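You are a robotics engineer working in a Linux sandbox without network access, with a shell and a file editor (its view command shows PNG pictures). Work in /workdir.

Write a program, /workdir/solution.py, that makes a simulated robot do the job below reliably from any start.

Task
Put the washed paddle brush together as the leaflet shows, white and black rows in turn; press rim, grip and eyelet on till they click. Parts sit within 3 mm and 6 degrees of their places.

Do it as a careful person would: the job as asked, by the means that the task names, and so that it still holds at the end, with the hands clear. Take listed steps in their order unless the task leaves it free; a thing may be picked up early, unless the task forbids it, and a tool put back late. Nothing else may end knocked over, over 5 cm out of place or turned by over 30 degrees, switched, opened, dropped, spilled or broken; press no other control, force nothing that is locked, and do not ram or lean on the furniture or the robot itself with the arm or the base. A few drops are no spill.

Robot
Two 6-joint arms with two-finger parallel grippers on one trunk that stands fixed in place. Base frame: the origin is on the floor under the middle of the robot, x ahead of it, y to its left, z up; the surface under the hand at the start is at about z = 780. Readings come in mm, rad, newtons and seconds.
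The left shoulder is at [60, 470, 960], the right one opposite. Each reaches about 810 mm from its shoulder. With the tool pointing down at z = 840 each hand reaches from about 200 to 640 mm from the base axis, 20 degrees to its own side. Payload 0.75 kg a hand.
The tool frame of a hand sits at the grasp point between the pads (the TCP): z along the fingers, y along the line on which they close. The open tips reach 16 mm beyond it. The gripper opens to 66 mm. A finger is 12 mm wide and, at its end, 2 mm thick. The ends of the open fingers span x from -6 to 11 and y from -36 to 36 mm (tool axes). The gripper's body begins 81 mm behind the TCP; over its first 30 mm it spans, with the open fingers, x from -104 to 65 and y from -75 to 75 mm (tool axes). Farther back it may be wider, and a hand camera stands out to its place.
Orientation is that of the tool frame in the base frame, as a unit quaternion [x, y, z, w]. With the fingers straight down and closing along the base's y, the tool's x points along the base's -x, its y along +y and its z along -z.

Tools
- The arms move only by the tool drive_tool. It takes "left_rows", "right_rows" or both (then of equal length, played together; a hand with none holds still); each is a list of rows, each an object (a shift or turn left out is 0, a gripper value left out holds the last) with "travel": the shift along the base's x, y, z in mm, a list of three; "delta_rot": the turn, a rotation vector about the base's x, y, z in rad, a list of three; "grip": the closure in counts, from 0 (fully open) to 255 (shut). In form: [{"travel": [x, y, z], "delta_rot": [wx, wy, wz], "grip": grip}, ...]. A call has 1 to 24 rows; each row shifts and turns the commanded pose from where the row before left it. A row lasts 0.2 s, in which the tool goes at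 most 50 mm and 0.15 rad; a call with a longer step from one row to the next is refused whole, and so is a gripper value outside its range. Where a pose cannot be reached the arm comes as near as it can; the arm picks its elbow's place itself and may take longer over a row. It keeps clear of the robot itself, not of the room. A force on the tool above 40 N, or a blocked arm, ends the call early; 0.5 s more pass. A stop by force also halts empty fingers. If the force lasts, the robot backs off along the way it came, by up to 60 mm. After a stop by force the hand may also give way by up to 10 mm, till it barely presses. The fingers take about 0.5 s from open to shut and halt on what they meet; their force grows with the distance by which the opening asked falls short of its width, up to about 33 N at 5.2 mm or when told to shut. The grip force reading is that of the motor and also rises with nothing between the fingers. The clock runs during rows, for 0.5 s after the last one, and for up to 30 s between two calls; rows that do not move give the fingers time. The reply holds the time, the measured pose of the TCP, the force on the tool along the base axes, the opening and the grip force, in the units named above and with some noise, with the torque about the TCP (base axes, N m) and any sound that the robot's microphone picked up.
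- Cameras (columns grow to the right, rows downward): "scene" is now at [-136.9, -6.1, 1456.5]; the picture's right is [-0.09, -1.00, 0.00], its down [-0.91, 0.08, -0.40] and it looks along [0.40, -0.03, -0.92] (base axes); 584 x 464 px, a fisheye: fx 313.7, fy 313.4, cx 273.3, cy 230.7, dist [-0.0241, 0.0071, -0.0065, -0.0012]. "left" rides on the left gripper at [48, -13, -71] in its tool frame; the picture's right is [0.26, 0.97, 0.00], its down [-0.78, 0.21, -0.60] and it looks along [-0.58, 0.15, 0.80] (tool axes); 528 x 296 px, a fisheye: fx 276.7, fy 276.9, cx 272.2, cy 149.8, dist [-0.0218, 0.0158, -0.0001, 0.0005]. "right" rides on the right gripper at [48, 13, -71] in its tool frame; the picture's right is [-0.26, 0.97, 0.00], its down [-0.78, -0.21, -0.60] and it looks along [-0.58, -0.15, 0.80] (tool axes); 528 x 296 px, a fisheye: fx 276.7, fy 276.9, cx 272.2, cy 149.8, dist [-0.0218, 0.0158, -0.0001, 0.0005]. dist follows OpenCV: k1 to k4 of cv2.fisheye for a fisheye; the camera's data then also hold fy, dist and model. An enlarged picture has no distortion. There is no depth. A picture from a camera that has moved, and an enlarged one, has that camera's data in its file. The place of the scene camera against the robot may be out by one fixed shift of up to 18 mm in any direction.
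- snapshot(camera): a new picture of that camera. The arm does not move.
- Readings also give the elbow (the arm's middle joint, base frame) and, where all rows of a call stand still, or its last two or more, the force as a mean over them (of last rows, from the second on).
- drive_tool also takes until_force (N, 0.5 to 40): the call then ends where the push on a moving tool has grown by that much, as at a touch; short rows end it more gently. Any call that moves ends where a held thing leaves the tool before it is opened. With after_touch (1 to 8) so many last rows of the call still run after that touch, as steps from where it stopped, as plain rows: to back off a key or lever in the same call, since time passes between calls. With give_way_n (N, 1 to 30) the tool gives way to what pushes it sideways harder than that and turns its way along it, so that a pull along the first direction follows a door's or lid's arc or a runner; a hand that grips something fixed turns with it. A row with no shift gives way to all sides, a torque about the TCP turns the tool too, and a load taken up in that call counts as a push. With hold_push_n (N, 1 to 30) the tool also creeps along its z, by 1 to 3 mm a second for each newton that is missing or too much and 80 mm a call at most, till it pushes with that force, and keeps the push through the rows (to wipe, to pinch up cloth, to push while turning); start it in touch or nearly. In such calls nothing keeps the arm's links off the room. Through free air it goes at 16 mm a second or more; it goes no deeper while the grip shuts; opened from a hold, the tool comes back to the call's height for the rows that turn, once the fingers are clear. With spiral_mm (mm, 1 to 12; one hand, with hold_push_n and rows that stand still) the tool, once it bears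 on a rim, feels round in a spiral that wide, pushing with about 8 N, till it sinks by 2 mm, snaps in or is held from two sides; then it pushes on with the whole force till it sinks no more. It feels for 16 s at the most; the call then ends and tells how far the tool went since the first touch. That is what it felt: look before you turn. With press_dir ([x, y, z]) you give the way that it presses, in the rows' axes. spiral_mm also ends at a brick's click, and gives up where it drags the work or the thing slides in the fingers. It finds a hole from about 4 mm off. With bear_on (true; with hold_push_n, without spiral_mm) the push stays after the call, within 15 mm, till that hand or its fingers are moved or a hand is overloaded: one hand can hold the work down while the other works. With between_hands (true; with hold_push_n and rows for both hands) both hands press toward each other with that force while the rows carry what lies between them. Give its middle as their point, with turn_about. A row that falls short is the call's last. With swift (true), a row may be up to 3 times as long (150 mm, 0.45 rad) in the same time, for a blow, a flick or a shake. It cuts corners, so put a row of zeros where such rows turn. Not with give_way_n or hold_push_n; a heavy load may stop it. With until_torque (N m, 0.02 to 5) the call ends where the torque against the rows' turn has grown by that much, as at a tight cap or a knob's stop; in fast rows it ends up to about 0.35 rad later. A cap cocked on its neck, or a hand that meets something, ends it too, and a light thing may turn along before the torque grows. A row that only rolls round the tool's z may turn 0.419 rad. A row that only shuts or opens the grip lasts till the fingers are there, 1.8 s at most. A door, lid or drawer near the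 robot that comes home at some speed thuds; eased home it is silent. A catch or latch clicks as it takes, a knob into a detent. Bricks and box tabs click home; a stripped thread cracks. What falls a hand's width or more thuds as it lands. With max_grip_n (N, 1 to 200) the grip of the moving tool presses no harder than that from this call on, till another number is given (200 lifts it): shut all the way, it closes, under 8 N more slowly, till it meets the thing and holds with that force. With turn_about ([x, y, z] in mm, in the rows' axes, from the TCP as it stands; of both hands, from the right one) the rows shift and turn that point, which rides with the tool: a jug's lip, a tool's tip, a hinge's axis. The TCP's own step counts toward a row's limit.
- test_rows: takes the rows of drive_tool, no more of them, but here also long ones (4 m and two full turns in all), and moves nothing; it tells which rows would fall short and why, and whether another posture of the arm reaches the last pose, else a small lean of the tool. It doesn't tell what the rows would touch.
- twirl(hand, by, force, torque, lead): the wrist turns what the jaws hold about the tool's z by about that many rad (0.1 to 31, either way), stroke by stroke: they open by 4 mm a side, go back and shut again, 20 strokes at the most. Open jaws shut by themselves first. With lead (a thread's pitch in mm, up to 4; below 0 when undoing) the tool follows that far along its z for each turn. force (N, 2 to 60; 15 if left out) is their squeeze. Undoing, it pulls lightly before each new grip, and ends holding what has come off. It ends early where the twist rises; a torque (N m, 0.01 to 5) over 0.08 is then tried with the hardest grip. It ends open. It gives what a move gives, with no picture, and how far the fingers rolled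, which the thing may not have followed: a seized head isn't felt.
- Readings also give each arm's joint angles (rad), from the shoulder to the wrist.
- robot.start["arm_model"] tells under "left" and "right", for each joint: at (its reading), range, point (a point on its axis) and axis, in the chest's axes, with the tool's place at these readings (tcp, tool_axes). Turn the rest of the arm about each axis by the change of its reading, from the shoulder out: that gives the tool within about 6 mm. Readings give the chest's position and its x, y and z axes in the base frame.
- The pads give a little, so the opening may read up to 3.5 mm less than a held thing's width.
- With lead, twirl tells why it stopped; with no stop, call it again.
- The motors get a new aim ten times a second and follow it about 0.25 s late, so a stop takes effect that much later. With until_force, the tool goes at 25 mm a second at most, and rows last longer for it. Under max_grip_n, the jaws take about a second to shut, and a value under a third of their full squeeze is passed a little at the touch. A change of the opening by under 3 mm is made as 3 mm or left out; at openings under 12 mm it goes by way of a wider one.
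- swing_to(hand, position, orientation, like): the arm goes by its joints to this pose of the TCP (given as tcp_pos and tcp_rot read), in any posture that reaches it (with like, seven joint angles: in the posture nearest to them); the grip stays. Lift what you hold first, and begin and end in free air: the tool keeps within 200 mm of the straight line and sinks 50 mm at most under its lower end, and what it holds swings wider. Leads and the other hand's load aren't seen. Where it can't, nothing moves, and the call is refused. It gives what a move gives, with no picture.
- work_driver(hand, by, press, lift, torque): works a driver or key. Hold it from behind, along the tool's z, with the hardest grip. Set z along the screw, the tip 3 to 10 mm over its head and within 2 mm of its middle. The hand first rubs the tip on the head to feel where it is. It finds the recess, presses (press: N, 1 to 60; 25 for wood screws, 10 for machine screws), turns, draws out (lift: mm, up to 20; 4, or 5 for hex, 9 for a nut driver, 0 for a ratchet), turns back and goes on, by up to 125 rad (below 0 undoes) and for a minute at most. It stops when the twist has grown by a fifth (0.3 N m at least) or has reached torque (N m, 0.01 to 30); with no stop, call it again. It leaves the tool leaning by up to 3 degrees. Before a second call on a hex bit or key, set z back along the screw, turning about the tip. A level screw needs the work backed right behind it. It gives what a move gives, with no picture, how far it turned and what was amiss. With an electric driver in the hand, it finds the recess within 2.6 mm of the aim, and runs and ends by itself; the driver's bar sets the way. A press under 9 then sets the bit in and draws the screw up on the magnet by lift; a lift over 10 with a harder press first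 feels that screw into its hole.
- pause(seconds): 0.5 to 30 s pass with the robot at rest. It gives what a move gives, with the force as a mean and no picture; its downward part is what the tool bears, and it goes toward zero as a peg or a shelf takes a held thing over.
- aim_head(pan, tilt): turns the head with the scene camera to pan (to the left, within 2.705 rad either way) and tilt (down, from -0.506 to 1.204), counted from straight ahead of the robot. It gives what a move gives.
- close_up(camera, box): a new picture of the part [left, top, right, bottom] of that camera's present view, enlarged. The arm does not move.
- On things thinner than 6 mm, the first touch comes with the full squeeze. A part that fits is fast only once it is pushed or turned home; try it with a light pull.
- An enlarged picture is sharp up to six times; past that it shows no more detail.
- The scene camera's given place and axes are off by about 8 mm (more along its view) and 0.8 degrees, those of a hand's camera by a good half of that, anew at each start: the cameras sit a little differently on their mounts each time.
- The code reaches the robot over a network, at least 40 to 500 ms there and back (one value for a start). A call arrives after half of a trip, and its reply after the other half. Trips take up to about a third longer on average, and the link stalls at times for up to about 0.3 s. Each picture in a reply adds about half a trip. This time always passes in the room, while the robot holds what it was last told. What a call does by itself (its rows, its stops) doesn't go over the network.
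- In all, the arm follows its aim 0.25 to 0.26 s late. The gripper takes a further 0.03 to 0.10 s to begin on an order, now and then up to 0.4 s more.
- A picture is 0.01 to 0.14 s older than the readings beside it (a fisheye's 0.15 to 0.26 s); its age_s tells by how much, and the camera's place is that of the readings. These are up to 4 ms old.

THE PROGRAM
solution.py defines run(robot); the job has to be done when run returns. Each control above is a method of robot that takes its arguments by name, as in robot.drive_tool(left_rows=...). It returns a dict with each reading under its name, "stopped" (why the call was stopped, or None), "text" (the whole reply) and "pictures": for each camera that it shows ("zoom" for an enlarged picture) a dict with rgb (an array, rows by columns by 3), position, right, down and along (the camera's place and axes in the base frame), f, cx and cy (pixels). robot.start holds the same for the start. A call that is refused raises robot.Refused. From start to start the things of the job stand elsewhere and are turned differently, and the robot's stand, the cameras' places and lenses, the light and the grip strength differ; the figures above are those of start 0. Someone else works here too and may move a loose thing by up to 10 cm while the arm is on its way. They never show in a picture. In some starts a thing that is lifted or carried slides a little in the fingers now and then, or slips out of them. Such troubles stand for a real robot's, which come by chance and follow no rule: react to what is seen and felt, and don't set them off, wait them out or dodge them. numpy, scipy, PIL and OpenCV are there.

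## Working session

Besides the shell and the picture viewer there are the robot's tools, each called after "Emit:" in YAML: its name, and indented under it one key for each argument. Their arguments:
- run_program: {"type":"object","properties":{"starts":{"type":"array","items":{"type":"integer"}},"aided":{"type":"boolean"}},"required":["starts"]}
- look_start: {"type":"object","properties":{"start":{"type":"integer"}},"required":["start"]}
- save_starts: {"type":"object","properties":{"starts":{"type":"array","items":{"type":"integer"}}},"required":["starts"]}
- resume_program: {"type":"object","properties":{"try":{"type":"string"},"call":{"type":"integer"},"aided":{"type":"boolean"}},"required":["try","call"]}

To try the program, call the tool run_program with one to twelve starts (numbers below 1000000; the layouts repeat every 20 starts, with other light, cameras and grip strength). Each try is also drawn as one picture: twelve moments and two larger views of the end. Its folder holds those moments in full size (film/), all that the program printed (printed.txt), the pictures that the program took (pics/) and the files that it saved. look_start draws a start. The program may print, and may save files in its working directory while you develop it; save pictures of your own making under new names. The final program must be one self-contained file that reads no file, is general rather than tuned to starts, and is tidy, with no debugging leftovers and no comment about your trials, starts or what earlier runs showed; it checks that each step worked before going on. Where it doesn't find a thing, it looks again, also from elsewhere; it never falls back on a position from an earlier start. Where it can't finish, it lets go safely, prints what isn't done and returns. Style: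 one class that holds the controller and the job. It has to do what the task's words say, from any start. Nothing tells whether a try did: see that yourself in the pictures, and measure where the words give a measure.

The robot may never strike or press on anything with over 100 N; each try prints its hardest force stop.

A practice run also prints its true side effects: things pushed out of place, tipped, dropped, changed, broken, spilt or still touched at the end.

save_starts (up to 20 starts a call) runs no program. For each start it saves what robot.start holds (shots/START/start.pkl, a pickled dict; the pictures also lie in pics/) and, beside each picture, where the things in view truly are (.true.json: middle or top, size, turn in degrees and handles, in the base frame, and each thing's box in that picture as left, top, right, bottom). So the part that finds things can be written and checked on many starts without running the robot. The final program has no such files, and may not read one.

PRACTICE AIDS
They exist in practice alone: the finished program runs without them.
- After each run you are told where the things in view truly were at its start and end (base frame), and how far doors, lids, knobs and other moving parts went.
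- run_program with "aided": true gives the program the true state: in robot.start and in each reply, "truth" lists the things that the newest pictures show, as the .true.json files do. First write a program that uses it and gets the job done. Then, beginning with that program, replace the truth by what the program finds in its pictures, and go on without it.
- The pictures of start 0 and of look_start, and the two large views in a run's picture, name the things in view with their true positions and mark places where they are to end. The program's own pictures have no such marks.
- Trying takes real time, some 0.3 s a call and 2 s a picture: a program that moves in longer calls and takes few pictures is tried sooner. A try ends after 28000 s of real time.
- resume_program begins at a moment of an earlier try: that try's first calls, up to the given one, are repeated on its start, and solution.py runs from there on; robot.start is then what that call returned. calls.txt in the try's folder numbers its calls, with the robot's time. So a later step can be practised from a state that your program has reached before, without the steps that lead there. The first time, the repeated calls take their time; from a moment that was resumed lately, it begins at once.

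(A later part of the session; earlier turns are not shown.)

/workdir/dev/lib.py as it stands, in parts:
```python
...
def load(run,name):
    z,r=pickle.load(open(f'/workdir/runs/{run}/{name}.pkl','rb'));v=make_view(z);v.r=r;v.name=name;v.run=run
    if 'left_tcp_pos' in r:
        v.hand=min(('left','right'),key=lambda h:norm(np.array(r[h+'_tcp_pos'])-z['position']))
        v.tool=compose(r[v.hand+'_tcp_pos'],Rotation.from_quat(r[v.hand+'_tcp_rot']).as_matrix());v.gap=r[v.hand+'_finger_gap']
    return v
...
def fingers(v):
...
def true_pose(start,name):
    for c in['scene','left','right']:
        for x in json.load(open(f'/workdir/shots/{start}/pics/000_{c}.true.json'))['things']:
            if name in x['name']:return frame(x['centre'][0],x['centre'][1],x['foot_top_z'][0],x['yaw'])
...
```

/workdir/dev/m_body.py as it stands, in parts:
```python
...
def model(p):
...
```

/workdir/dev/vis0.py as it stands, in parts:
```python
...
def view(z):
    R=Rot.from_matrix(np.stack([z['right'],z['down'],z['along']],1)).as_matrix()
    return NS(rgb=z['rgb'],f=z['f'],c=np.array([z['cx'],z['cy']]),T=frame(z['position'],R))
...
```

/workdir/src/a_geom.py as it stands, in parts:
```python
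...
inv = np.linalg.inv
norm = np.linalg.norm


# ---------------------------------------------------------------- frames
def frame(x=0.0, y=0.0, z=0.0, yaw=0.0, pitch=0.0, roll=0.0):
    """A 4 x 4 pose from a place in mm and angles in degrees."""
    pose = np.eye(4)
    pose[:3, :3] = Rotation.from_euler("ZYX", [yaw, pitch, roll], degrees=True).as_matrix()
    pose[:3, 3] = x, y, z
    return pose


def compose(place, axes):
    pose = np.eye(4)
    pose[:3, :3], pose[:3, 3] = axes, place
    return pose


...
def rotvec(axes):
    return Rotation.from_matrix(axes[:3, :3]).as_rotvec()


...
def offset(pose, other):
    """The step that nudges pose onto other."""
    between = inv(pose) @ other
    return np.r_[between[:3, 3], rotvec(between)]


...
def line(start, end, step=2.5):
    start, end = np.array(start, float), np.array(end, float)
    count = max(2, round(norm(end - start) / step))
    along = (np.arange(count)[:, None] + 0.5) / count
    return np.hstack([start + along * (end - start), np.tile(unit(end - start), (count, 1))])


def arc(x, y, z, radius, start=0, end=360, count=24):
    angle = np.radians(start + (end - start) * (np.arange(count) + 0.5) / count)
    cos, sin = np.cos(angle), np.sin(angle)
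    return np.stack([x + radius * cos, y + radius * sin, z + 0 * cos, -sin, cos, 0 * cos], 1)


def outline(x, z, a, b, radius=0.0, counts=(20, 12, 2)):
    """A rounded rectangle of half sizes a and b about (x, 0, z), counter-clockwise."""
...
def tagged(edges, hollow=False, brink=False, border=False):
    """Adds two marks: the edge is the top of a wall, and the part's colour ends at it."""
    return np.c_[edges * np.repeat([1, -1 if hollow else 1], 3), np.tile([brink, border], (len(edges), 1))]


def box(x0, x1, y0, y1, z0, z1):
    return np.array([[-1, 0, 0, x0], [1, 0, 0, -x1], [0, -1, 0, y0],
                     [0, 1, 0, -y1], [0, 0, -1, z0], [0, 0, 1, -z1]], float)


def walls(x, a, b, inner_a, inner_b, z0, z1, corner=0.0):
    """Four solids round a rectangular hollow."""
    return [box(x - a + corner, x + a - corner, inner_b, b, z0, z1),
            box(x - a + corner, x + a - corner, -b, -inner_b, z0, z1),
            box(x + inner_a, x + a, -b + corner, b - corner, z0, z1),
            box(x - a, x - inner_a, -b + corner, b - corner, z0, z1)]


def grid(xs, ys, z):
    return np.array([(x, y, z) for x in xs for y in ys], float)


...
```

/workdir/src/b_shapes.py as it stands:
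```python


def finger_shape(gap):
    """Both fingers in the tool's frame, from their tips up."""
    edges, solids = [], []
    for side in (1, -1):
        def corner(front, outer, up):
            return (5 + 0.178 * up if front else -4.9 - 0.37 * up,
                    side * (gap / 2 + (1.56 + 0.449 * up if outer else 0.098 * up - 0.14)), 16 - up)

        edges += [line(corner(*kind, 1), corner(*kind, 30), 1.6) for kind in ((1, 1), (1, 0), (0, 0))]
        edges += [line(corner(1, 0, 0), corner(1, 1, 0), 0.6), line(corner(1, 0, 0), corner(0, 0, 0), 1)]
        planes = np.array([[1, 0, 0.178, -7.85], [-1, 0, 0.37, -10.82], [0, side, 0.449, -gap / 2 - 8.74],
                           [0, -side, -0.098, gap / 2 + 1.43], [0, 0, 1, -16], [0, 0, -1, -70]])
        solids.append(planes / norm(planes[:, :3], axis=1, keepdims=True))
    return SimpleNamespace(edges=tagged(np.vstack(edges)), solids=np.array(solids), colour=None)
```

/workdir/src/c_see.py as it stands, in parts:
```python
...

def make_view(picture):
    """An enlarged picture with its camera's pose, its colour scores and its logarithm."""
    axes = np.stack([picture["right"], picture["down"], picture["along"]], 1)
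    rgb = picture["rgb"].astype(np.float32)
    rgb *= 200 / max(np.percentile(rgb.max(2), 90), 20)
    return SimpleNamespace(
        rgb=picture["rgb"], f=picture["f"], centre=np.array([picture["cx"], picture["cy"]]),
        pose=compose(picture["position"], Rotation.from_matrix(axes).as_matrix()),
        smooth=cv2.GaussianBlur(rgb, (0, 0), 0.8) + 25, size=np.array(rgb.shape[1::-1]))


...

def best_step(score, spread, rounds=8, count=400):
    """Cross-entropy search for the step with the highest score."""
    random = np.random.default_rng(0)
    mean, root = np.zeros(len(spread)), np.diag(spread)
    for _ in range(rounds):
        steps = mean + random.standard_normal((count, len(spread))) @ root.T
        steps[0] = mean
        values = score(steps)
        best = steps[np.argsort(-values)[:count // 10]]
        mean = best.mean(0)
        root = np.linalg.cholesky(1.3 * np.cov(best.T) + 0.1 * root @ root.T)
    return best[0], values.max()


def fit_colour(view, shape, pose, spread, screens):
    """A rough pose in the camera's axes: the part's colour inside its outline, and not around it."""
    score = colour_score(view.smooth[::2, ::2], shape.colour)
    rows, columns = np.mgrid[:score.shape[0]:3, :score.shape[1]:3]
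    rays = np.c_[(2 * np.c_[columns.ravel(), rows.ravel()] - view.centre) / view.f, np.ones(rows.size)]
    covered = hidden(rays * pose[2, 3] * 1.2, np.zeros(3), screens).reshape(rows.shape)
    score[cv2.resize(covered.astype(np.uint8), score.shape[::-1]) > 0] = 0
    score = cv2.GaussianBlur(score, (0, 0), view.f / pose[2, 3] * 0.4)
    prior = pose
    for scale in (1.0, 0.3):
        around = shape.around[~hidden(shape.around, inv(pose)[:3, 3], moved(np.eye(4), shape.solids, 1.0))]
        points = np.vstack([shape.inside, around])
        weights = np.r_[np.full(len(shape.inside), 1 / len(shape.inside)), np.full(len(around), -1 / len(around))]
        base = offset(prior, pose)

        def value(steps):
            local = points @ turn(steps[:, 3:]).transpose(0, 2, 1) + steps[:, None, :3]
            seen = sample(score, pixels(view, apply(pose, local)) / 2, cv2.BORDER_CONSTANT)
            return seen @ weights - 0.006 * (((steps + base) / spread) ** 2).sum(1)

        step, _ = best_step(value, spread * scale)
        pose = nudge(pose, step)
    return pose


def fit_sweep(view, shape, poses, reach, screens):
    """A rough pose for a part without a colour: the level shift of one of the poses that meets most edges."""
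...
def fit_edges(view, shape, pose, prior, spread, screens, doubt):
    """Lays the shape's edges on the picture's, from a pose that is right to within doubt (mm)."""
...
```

```bash
cd /workdir; ls runs/007_start6/pics | head -4; cat runs/007_start6/pics/$(ls runs/007_start6/pics | grep zoom.json | tail -1); echo; python3 - <<'EOF'
s=open('src/b_shapes.py').read()
s+='''

def make_shape(edges, solids, size, colour=None, inside=(), around=()):
    """A part with its foot on z = 0. size: from x, to x, half width, height."""
    return SimpleNamespace(
        edges=np.vstack(edges), solids=np.array(solids), size=size, colour=colour,
        inside=np.vstack([points[:, :3] for points in inside]) if colour else None,
        around=np.vstack([points[:, :3] for points in around]) if colour else None)


def body_shape():
    """The origin lies under the middle of the tray, and the handle points along -x."""
    def beside_neck(edges):
        return edges[(edges[:, 0] > -50) | (np.abs(edges[:, 1]) > 19)]

    def handle(z, grow=0.0):
        xs, widths = (-160, -148, -135, -100, -68), np.array([13.35, 13.75, 14.1, 12.75, 11.0]) + grow
        parts = [arc(-159.8, 0, z, widths[0], 90, 270, 16)]
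        for k in range(4):
            parts += [line((xs[k + 1], widths[k + 1], z), (xs[k], widths[k], z), 3.5),
                      line((xs[k], -widths[k], z), (xs[k + 1], -widths[k + 1], z), 3.5)]
        return np.vstack(parts)

    edges = [tagged(beside_neck(outline(0, 7, 52, 28.9, 9.4, (30, 14, 3))), brink=True, border=True),
             tagged(beside_neck(outline(0, 0.3, 52, 29, 9.4, (12, 6, 2)))),
             tagged(outline(0, 7, 48.55, 26, 6, (24, 14, 2)), hollow=True, brink=True),
             tagged(outline(0, 4, 48.55, 26, 6, (10, 6, 1))),
             tagged(outline(GROOVE_X, 11, 33.2, 7.85, 4.8, (24, 5, 3)), hollow=True, brink=True),
             tagged(arc(HOLE_X, 0, 11, 6.2, count=30), hollow=True, border=True),
             tagged(handle(9.8), brink=True, border=True), tagged(handle(1.6)[::2])]
    solids = (walls(0, 51.7, 28.7, 48.55, 26, 0, 6.9, 3) + walls(GROOVE_X, 46, 11.3, 33.2, 7.85, 0, 10.4)
              + [box(-49, 49, -26, 26, 0, 4), box(-170, -53, -9, 9, 0, 9), box(-163, -90, -12.5, 12.5, 1, 7)])
    return make_shape(edges, solids, (-173, 52, 29, 11), "purple",
                      [outline(0, 7, 50.3, 27.3, 8), handle(11, -2.5)],
                      [beside_neck(outline(0, 7, 54.5, 31.5, 11)), handle(10, 2.5)])


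def cushion_shape():
    edges = [tagged(outline(0, 10, 47.7, 25.3, 5.4, (30, 14, 2)), brink=True, border=True),
             tagged(outline(0, 0.2, 47.5, 25.1, 5.4, (14, 8, 1)), border=True)]
    solids = [box(-45.7, 45.7, 23, 25.1, 0, 9.9), box(-45.7, 45.7, -25.1, -23, 0, 9.9),
              box(-47.4, 47.4, -22, 22, 0, SLOT_FLOOR), box(-47.4, -42.2, -23, 23, 0, 9.9)]
    for x in SLOTS:
        edges.append(tagged(outline(x, 10, 3.2, 23, 0, (3, 10, 0)), hollow=True, brink=True))
        solids.append(box(x + 3.2, min(x + 9.8, 47.4), -23, 23, 0, 9.9))
    return make_shape(edges, solids, (-48, 48, 25.3, 10), "red",
                      [outline(0, 10, 46, 24, 3), grid(SLOTS[1:] - 6.5, (-15, 0, 15), 10)],
                      [outline(0, z, 50.5, 28, 5) for z in (0, 10)])


def rim_shape():
    edges = [tagged(outline(0, 9.4, 52, 28.9, 9.4, (30, 14, 3)), brink=True, border=True),
             tagged(outline(0, 0, 52, 29, 9.4, (12, 6, 2))),
             tagged(outline(0, 10, 44.5, 19.4, 4.1, (30, 14, 2)), hollow=True, border=True)]
    solids = walls(0, 51.5, 28.5, 48.5, 26, 0, 9.1, 3) + walls(0, 50, 27, 44.7, 19.6, 8, 9.7, 3)
    return make_shape(edges, solids, (-52, 52, 29, 10), "purple",
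                      [outline(0, 10, 50, 27, 8), outline(0, 10, 46.5, 21.5, 5)],
                      [outline(0, 10, 54.5, 31.5, 11), outline(0, 10, 42, 17, 3)])


def grip_shape():
    edges = [tagged(outline(0, 11.2, 33, 7.5, 4.9, (30, 5, 4)), brink=True, border=True),
             tagged(outline(0, 0.3, 32.8, 7.1, 4.9, (20, 4, 3)), border=True)]
    solids = [box(-30, 30, -7.1, 7.1, 0.5, 10.8), box(-32.5, 32.5, -4, 4, 0.5, 10.8)]
    return make_shape(edges, solids, (-33, 33, 7.5, 12), "dark",
                      [outline(0, z, 31.5, 6, 3, (14, 3, 1)) for z in (2, 10)],
                      [outline(0, z, 35.5, 10, 6, (20, 5, 2)) for z in (0, 11)])


def eyelet_shape():
    circles = [(16, 8.18), (15, 9), (10.3, 9), (1.2, 6.15), (16, 4.66), (15.3, 4.02)]
    edges = [tagged(arc(0, 0, z, radius), brink=z == 15) for z, radius in circles]
    solids = ([box(4.1, 8.7, -2.3, 2.3, 10.3, 15) @ frame(yaw=yaw) for yaw in range(0, 360, 30)]
              + [box(-5.6, 5.6, -2.3, 2.3, 0, 10.3) @ frame(yaw=yaw) for yaw in range(0, 180, 45)])
    return make_shape(edges, solids, (-9, 9, 9, 16))


def rack_shape():
    edges = [tagged(outline(0, 15.8, 94.9, 27.9, 2, (40, 14, 1)), brink=True, border=True),
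             tagged(outline(0, 8.3, 94.9, 27.9, 2, (20, 6, 1)), border=True)]
    edges += [tagged(outline(x, 16, 3.5, 23.45, 0, (3, 10, 0)), hollow=True, border=True) for x in RACK_SLOTS]
    return make_shape(edges, [box(-94.4, 94.4, -27.6, 27.6, 0, 15)], (-103, 103, 38, 34), "teal",
                      [outline(0, 16, 93, 26, 0, (40, 10, 0)),
                       grid(np.r_[RACK_SLOTS - 6, RACK_SLOTS + 6], (-20, -7, 7, 20), 16)],
                      [outline(0, z, 98, 31, 0, (40, 10, 0)) for z in (10, 16)]
                      + [grid(RACK_SLOTS, range(-21, 22, 3), 16.5)])


def row_shape(white):
    """A strip along x with nine ball-tipped pins or eight tufts."""
    edges = [tagged(outline(0, 6, 22.3, 2.5, 0, (30, 8, 0)), brink=True),
             tagged(outline(0, 0, 22.3, 2.5, 0, (20, 6, 0)))]
    solids = [box(-22.3, 22.3, -2.5, 2.5, 0, 6)]
    if white:
        edges += [tagged(arc(x, 0, 22, 1.1, count=8)) for x in range(-16, 17, 4)]
    solids.append(box(-17, 17, -1, 1, 6, 20.8))
    return make_shape(edges, solids, (-22.3, 22.3, 2.5, 23 if white else 21))
'''
s='''

# ---------------------------------------------------------------- the parts (mm)

TRAY_FLOOR, TRAY_TOP, HANDLE_TOP = 4.0, 7.0, 11.0
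GROOVE_X, GROOVE_FLOOR, HOLE_X = -107.2, 7.0, -160.0
SLOTS, SLOT_FLOOR = 13.0 * np.arange(-3, 4), 3.5
RACK_SLOTS, RACK_FLOOR = 27.0 * np.arange(-3, 4), 11.0
'''+s
open('src/b_shapes.py','w').write(s)
s=open('src/c_see.py').read()
s=s.replace('''def best_step(score, spread, rounds=8, count=400):
    """Cross-entropy search for the step with the highest score."""
    random = np.random.default_rng(0)
    mean, root = np.zeros(len(spread)), np.diag(spread)
    for _ in range(rounds):
        steps = mean + random.standard_normal((count, len(spread))) @ root.T
        steps[0] = mean
        values = score(steps)
        best = steps[np.argsort(-values)[:count // 10]]
        mean = best.mean(0)
        root = np.linalg.cholesky(1.3 * np.cov(best.T) + 0.1 * root @ root.T)
    return best[0], values.max()''','''def best_step(score, spread):
    """Cross-entropy search for the step with the highest score."""
    best, root = np.zeros((1, len(spread))), np.diag(spread)
    for count in (1200, 600, 400, 400, 400, 400, 400, 400):
        centres = best[RANDOM.integers(len(best), size=count)]
        steps = np.vstack([best, centres + RANDOM.standard_normal((count, len(spread))) @ root.T])
        best = steps[np.argsort(-score(steps))[:30]]
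        root = np.linalg.cholesky(0.5 * np.cov(best.T) + 0.05 * root @ root.T)
    return best[0]''').replace("step, _ = best_step","step = best_step")
s=s.replace('''def make_view(picture):
    """An enlarged picture with its camera's pose, its colour scores and its logarithm."""''','''def make_view(picture):
    """An enlarged picture, evenly exposed and smoothed, with its camera's data."""''')
s+='''

def locate(view, shape, prior, spread, screens):
    """The best fit of a shape near a prior pose, both in the camera's axes."""
    doubt = spread[:3].max()
    fits = []
    for attempt in range(4):
        if doubt < 2.5:
            start, rest = prior, doubt * (1 + attempt / 2)
        elif shape.colour:
            start, rest = fit_colour(view, shape, prior, spread, screens), 1.2 + 0.4 * attempt
        else:
            heights = [compose(prior[:3, 3] + view.pose[2, :3] * z, prior[:3, :3])
                       for z in spread[2] * np.arange(-1.5, 1.6, 0.75)]
            start, rest = fit_sweep(view, shape, heights, 2 * doubt, screens)[1], 0.7 + 0.4 * attempt
        fits.append(fit_edges(view, shape, start, prior, spread, screens, rest))
        fits.sort(key=lambda fit: -fit.match)
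        if attempt and fits[1].match > fits[0].match - 0.03:
            break
    return fits[0]
'''
open('src/c_see.py','w').write(s)
s=open('src/a_geom.py').read()
s=s.replace("norm = np.linalg.norm\n","norm = np.linalg.norm\nRANDOM = np.random.default_rng(0)\n")
open('src/a_geom.py','w').write(s)
EOF
cat > src/d_arm.py <<'EOF'


# ---------------------------------------------------------------- arm geometry

JOINTS = [0, 1, 3, 4, 5, 6]
# The change of command, in rad, that each joint's friction swallows when the joint reverses.
BACKLASH = np.array([9.0, 30.0, 19.0, 9.0, 10.0, 9.0]) * 1e-3


def make_arm(model, chest):
    points = np.array(model["point"])[JOINTS] + chest
    upper = points[2] - points[1]
    return SimpleNamespace(
        shoulder=points[1], limits=np.array(model["range"])[JOINTS],
        upper=norm(upper), crank=np.arccos(upper[2] / norm(upper)) - model["at"][1],
        fore=norm(points[4] - points[2]), hand=norm(np.add(model["tcp"], chest) - points[4]))


def spin(axis, angle):
    cos, sin, i, j = np.cos(angle), np.sin(angle), (axis + 1) % 3, (axis + 2) % 3
    axes = np.eye(3)
    axes[i, i], axes[i, j], axes[j, i], axes[j, j] = cos, -sin, sin, cos
    return axes


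def chain(arm, q):
    """The tool's pose, and a point on each joint's axis with that axis."""
    plane = spin(2, -q[0])
    fore = plane @ spin(1, q[1] + q[2] - np.pi / 2)
    bent = fore @ spin(0, -q[3]) @ spin(1, q[4])
    elbow = arm.shoulder + arm.upper * (plane @ spin(1, q[1] + arm.crank))[:, 2]
    wrist = elbow + arm.fore * fore[:, 0]
    pose = compose(wrist + arm.hand * bent[:, 0], bent @ spin(0, -q[5]) @ spin(1, np.pi / 2))
    return (pose, np.array([arm.shoulder, arm.shoulder, elbow, wrist, wrist, wrist]),
            np.array([[0, 0, -1], plane[:, 1], plane[:, 1], -fore[:, 0], bent[:, 1], -bent[:, 0]]))


def forward(arm, q):
    return chain(arm, q)[0]


def jacobian(arm, q, point):
    """How a point that rides with the tool shifts and turns with each joint."""
    _, origins, axes = chain(arm, q)
    return np.hstack([np.cross(axes, point - origins), axes]).T


def inverse(arm, pose):
    """The elbow-up joint angles for a pose, or None where the arm would be at or near a limit."""
    x, y, z = pose[:3, 3] - arm.hand * pose[:3, 2] - arm.shoulder
    span = np.sqrt(x * x + y * y + z * z)
    if not 170 < span < arm.upper + arm.fore - 6:
        return None
    lean = np.arctan2(np.hypot(x, y), z)
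    upper = lean - np.arccos((span ** 2 + arm.upper ** 2 - arm.fore ** 2) / (2 * span * arm.upper))
    fore = lean + np.arccos((span ** 2 + arm.fore ** 2 - arm.upper ** 2) / (2 * span * arm.fore))
    swivel = -np.arctan2(y, x)
    wrist = (spin(2, -swivel) @ spin(1, fore - np.pi / 2)).T @ pose[:3, :3] @ spin(1, -np.pi / 2)
    q = np.array([swivel, upper - arm.crank, fore - upper + arm.crank, -np.arctan2(wrist[1, 0], -wrist[2, 0]),
                  np.arccos(np.clip(wrist[0, 0], -1, 1)), -np.arctan2(wrist[0, 1], wrist[0, 2])])
    free = (q > arm.limits[:, 0] + 0.03).all() and (q < arm.limits[:, 1] - 0.03).all()
    return q if free and q[4] > 0.2 and abs(q[3]) < 1.5 else None


def pose_error(pose, goal):
    """Shift and turn from pose to goal, in the base's axes."""
    return np.r_[goal[:3, 3] - pose[:3, 3], rotvec(goal[:3, :3] @ pose[:3, :3].T)]


def joint_step(slopes, error, tolerance, slack):
    """The joint step that best removes an error with few reversals, since a reversal is never exact."""
    slopes, error = slopes / tolerance[:, None], error / tolerance
    penalty = np.array([4.0, 60.0, 8.0, 3.0, 4.0, 1.5])
    options = []
    for pattern in range(64):
        used = (pattern >> np.arange(6)) & 1
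        part = slopes * used
        step = np.linalg.solve(part.T @ part + 200 * np.eye(6), part.T @ error)
        reversing = used * (0.5 - np.sign(step) * slack / BACKLASH)
        options.append((norm(error - part @ step) ** 2 + penalty @ reversing + 0.1 * used.sum(), step))
    return min(options, key=lambda option: option[0])[1]
EOF
cat > /tmp/a.py <<'EOF'
import sys;sys.path.insert(0,'dev')
from lib import *
st=pickle.load(open(f'shots/3/start.pkl','rb'));log=pickle.load(open(f'runs/008_start3/log.pkl','rb'))
A={h:make_arm(st['arm_model'][h],st['chest position']) for h in('left','right')};print(A['left'].upper,A['left'].crank,A['left'].fore,A['left'].hand,A['right'].upper,A['right'].crank,A['right'].fore,A['right'].hand)
E=[];Q=[]
for tag,h,c,r in log:
    q=np.array(r[h+'_joint angles'])[JOINTS];T=compose(r[h+'_tcp_pos'],Rotation.from_quat(r[h+'_tcp_rot']).as_matrix())
    E.append(pose_error(forward(A[h],q),T));Q.append(inverse(A[h],T)-q)
print(np.mean(E,0)*[1,1,1,1e3,1e3,1e3],np.std(E,0)*[1,1,1,1e3,1e3,1e3],np.std(Q,0)*1e3)
q=np.array([.3,.2,1.3,.4,1.1,2.]);print(inverse(A['left'],forward(A['left'],q)));T=forward(A['left'],q)
print(np.abs(jacobian(A['left'],q,T[:3,3])-np.array([pose_error(T,forward(A['left'],q+1e-6*e))/1e-6 for e in np.eye(6)]).T).max())
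for thing,sh,loc,N in(('drying rack',rack_shape(),frame(),{'007_start3':'rack0 rack1 rack2 rack3 rack4 rack5','007_start16':'rack0 rack1 rack2 rack3 rack4 rack5','004_start0':'rows0 rows1 rows2 rows3'}),('handle grip',grip_shape(),frame(),{'007_start3':'grip0 grip1 grip2 grip3','007_start16':'grip0 grip1 grip2 grip3'})):
  for run,ns in N.items():
    for n in ns.split():
        v=load(run,n);scr=fingers(v);T0=inv(v.pose)@true_pose(int(run.split('start')[1]),thing)@loc;t=time.time()
        f=locate(v,sh,T0,np.array([10,10,7,.04,.04,.07]),scr);o=offset(T0,f.pose);print(n,o[:3].round(1),np.degrees(o[3:]).round(1),round(f.match,2),round(time.time()-t,1))
EOF
python3 /tmp/a.py
```

```text
000_left.json
000_left.png
000_right.json
000_right.png
{"position": [429.1, 480.2, 970.7], "right": [0.2589, 0.9659, -0.0111], "down": [0.7776, -0.2016, 0.5957], "along": [0.573, -0.1627, -0.8032], "f": 1543.5, "cx": 282.5, "cy": 364.5, "age_s": 0.242}
305.8345958193742 0.19599553921052337 300.006799922935 199.7252863310002 305.8677001580913 0.19605491659228813 299.9571302703104 199.72829043478046
[  0.07 242.92  -0.02 -15.28  -0.77   2.61] [  0.31 343.55   0.33  23.3    1.11   1.96] [802.49   0.91   1.45   1.6    1.4  801.69]
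[0.3 0.2 1.3 0.4 1.1 2. ]
0.00024794854701326585
cal ('007_start3', 'left') [ 42.5 -10.5 -71.6] 0.93
rack0 [ 9.5 -4.4 -0.8] [ 0.3 -3.3  2.2] 0.85 0.7
rack1 [ 9.9 -3.  -1.2] [ 0.4 -3.5  1.9] 0.83 0.7
rack2 [ 5.6 -2.3  0.8] [ 0.1 -2.1  2.3] 0.73 0.7
rack3 [ 0.5 -0.2  3.8] [ 0.5 -2.8  2.6] 0.75 0.5
rack4 [0.4 6.  3. ] [ 0.7 -2.1  2.9] 0.8 0.5
rack5 [0.3 2.9 2.9] [ 0.6 -2.4  2.6] 0.87 0.5
cal ('007_start16', 'left') [ 44.93 -10.26 -66.68] 0.91
rack0 [13.9  0.8  3.4] [ 2.1 -2.3  4.2] 0.81 0.7
rack1 [15.2  2.4  4.4] [ 2.4 -3.3  3.8] 0.82 0.5
rack2 [ 7.4 -0.6  5.2] [ 2.1 -1.4  4.5] 0.84 0.5
rack3 [ 6.2 -0.8 11.2] [ 1.5 -3.1  4.1] 0.81 0.5
rack4 [-1.2  5.9  6.8] [ 1.7 -1.3  4.8] 0.8 0.5
rack5 [3.6 1.7 8.5] [ 1.3 -2.5  4.2] 0.83 0.5
rows0 [10.1  1.7 -0.8] [-0.  -2.6  2.8] 0.78 0.5
rows1 [ 8.  -6.7 -0.6] [-0.2 -3.   2.8] 0.82 0.5
rows2 [ 5.3 -3.5  0.2] [-1.2 -3.3  2.5] 0.67 0.6
rows3 [3.2 2.6 5.4] [ 0.3 -2.8  3.1] 0.73 0.7
cal ('007_start3', 'right') [ 41.03   8.82 -75.31] 0.92
grip0 [ 1.8 -7.1 -4.3] [-0.7 -0.1 -0.5] 0.87 0.4
grip1 [  6.3 -13.8  16.5] [ 0.5  0.5 -0.2] 0.68 0.3
grip2 [ 4.4 -0.6 -5.3] [-0.   0.1 -0.8] 0.91 0.7
grip3 [-1.4 -3.5 -8.6] [-0.5  0.1 -0.5] 0.66 0.3
cal ('007_start16', 'right') [ 45.12  11.56 -66.95] 0.88
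grip0 [ 3.2 -1.9  4.5] [-1.2 -0.9 -6. ] 0.84 0.3
grip1 [ 3.4  9.6 -4. ] [-0.  -0.8 -5.8] 0.35 0.4
grip2 [2.5 1.8 4.9] [ 1.6  0.5 -5.4] 0.74 0.4
grip3 [-0.6  4.4  3. ] [-0.5  1.2 -9.3] 0.72 0.7
```

```bash
cd /workdir; python3 - <<'EOF'
import pickle
st=pickle.load(open('shots/3/start.pkl','rb'));print(st['arm_model']['right'])
import numpy as np
print([ (pickle.load(open(f'shots/{s}/start.pkl','rb'))['chest axes'][0], pickle.load(open(f'shots/{s}/start.pkl','rb'))['chest position']) for s in range(0,20,5)])
EOF
```

```text
{'at': [1.08751, 0.50161, 0.0, 0.83584, 0.00122, 1.82108, 1.08176], 'range': [[-3.05433, 3.05433], [-1.81514, 1.22173], [0.0, 0.0], [0.03491, 3.10669], [-3.05433, 3.05433], [-1.8326, 2.19911], [-3.05433, 3.05433]], 'point': [[60.0, -470.0, -48.1], [60.0, -470.0, 0.0], [60.0, -470.0, 0.0], [151.3, -296.0, 234.4], [241.7, -123.7, 280.7], [286.9, -37.6, 303.8], [285.9, -39.1, 199.1]], 'axis': [[0.0, 0.0, 1.0], [-0.8855, 0.4646, 0.0], [0.0, 0.0, 0.0], [-0.8855, 0.4646, 0.0], [0.452, 0.8615, 0.2313], [-0.8856, 0.4644, 0.0012], [-0.0089, -0.0144, -0.9999]], 'slides': [False, False, False, False, False, False, False], 'tcp': [285.2, -40.5, 104.1], 'tool_axes': [[-1.0, -0.0053, 0.0082], [-0.0054, 0.9999, -0.0144], [-0.0081, -0.0144, -0.9999]]}
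[([1.0, -0.0002, 0.0], [0.0, -0.1, 960.0]), ([1.0, -0.0002, 0.0], [-0.1, -0.1, 960.1]), ([1.0, 0.0, 0.0], [0.1, -0.0, 960.1]), ([1.0, -0.0002, 0.0], [-0.2, -0.2, 960.1])]
```

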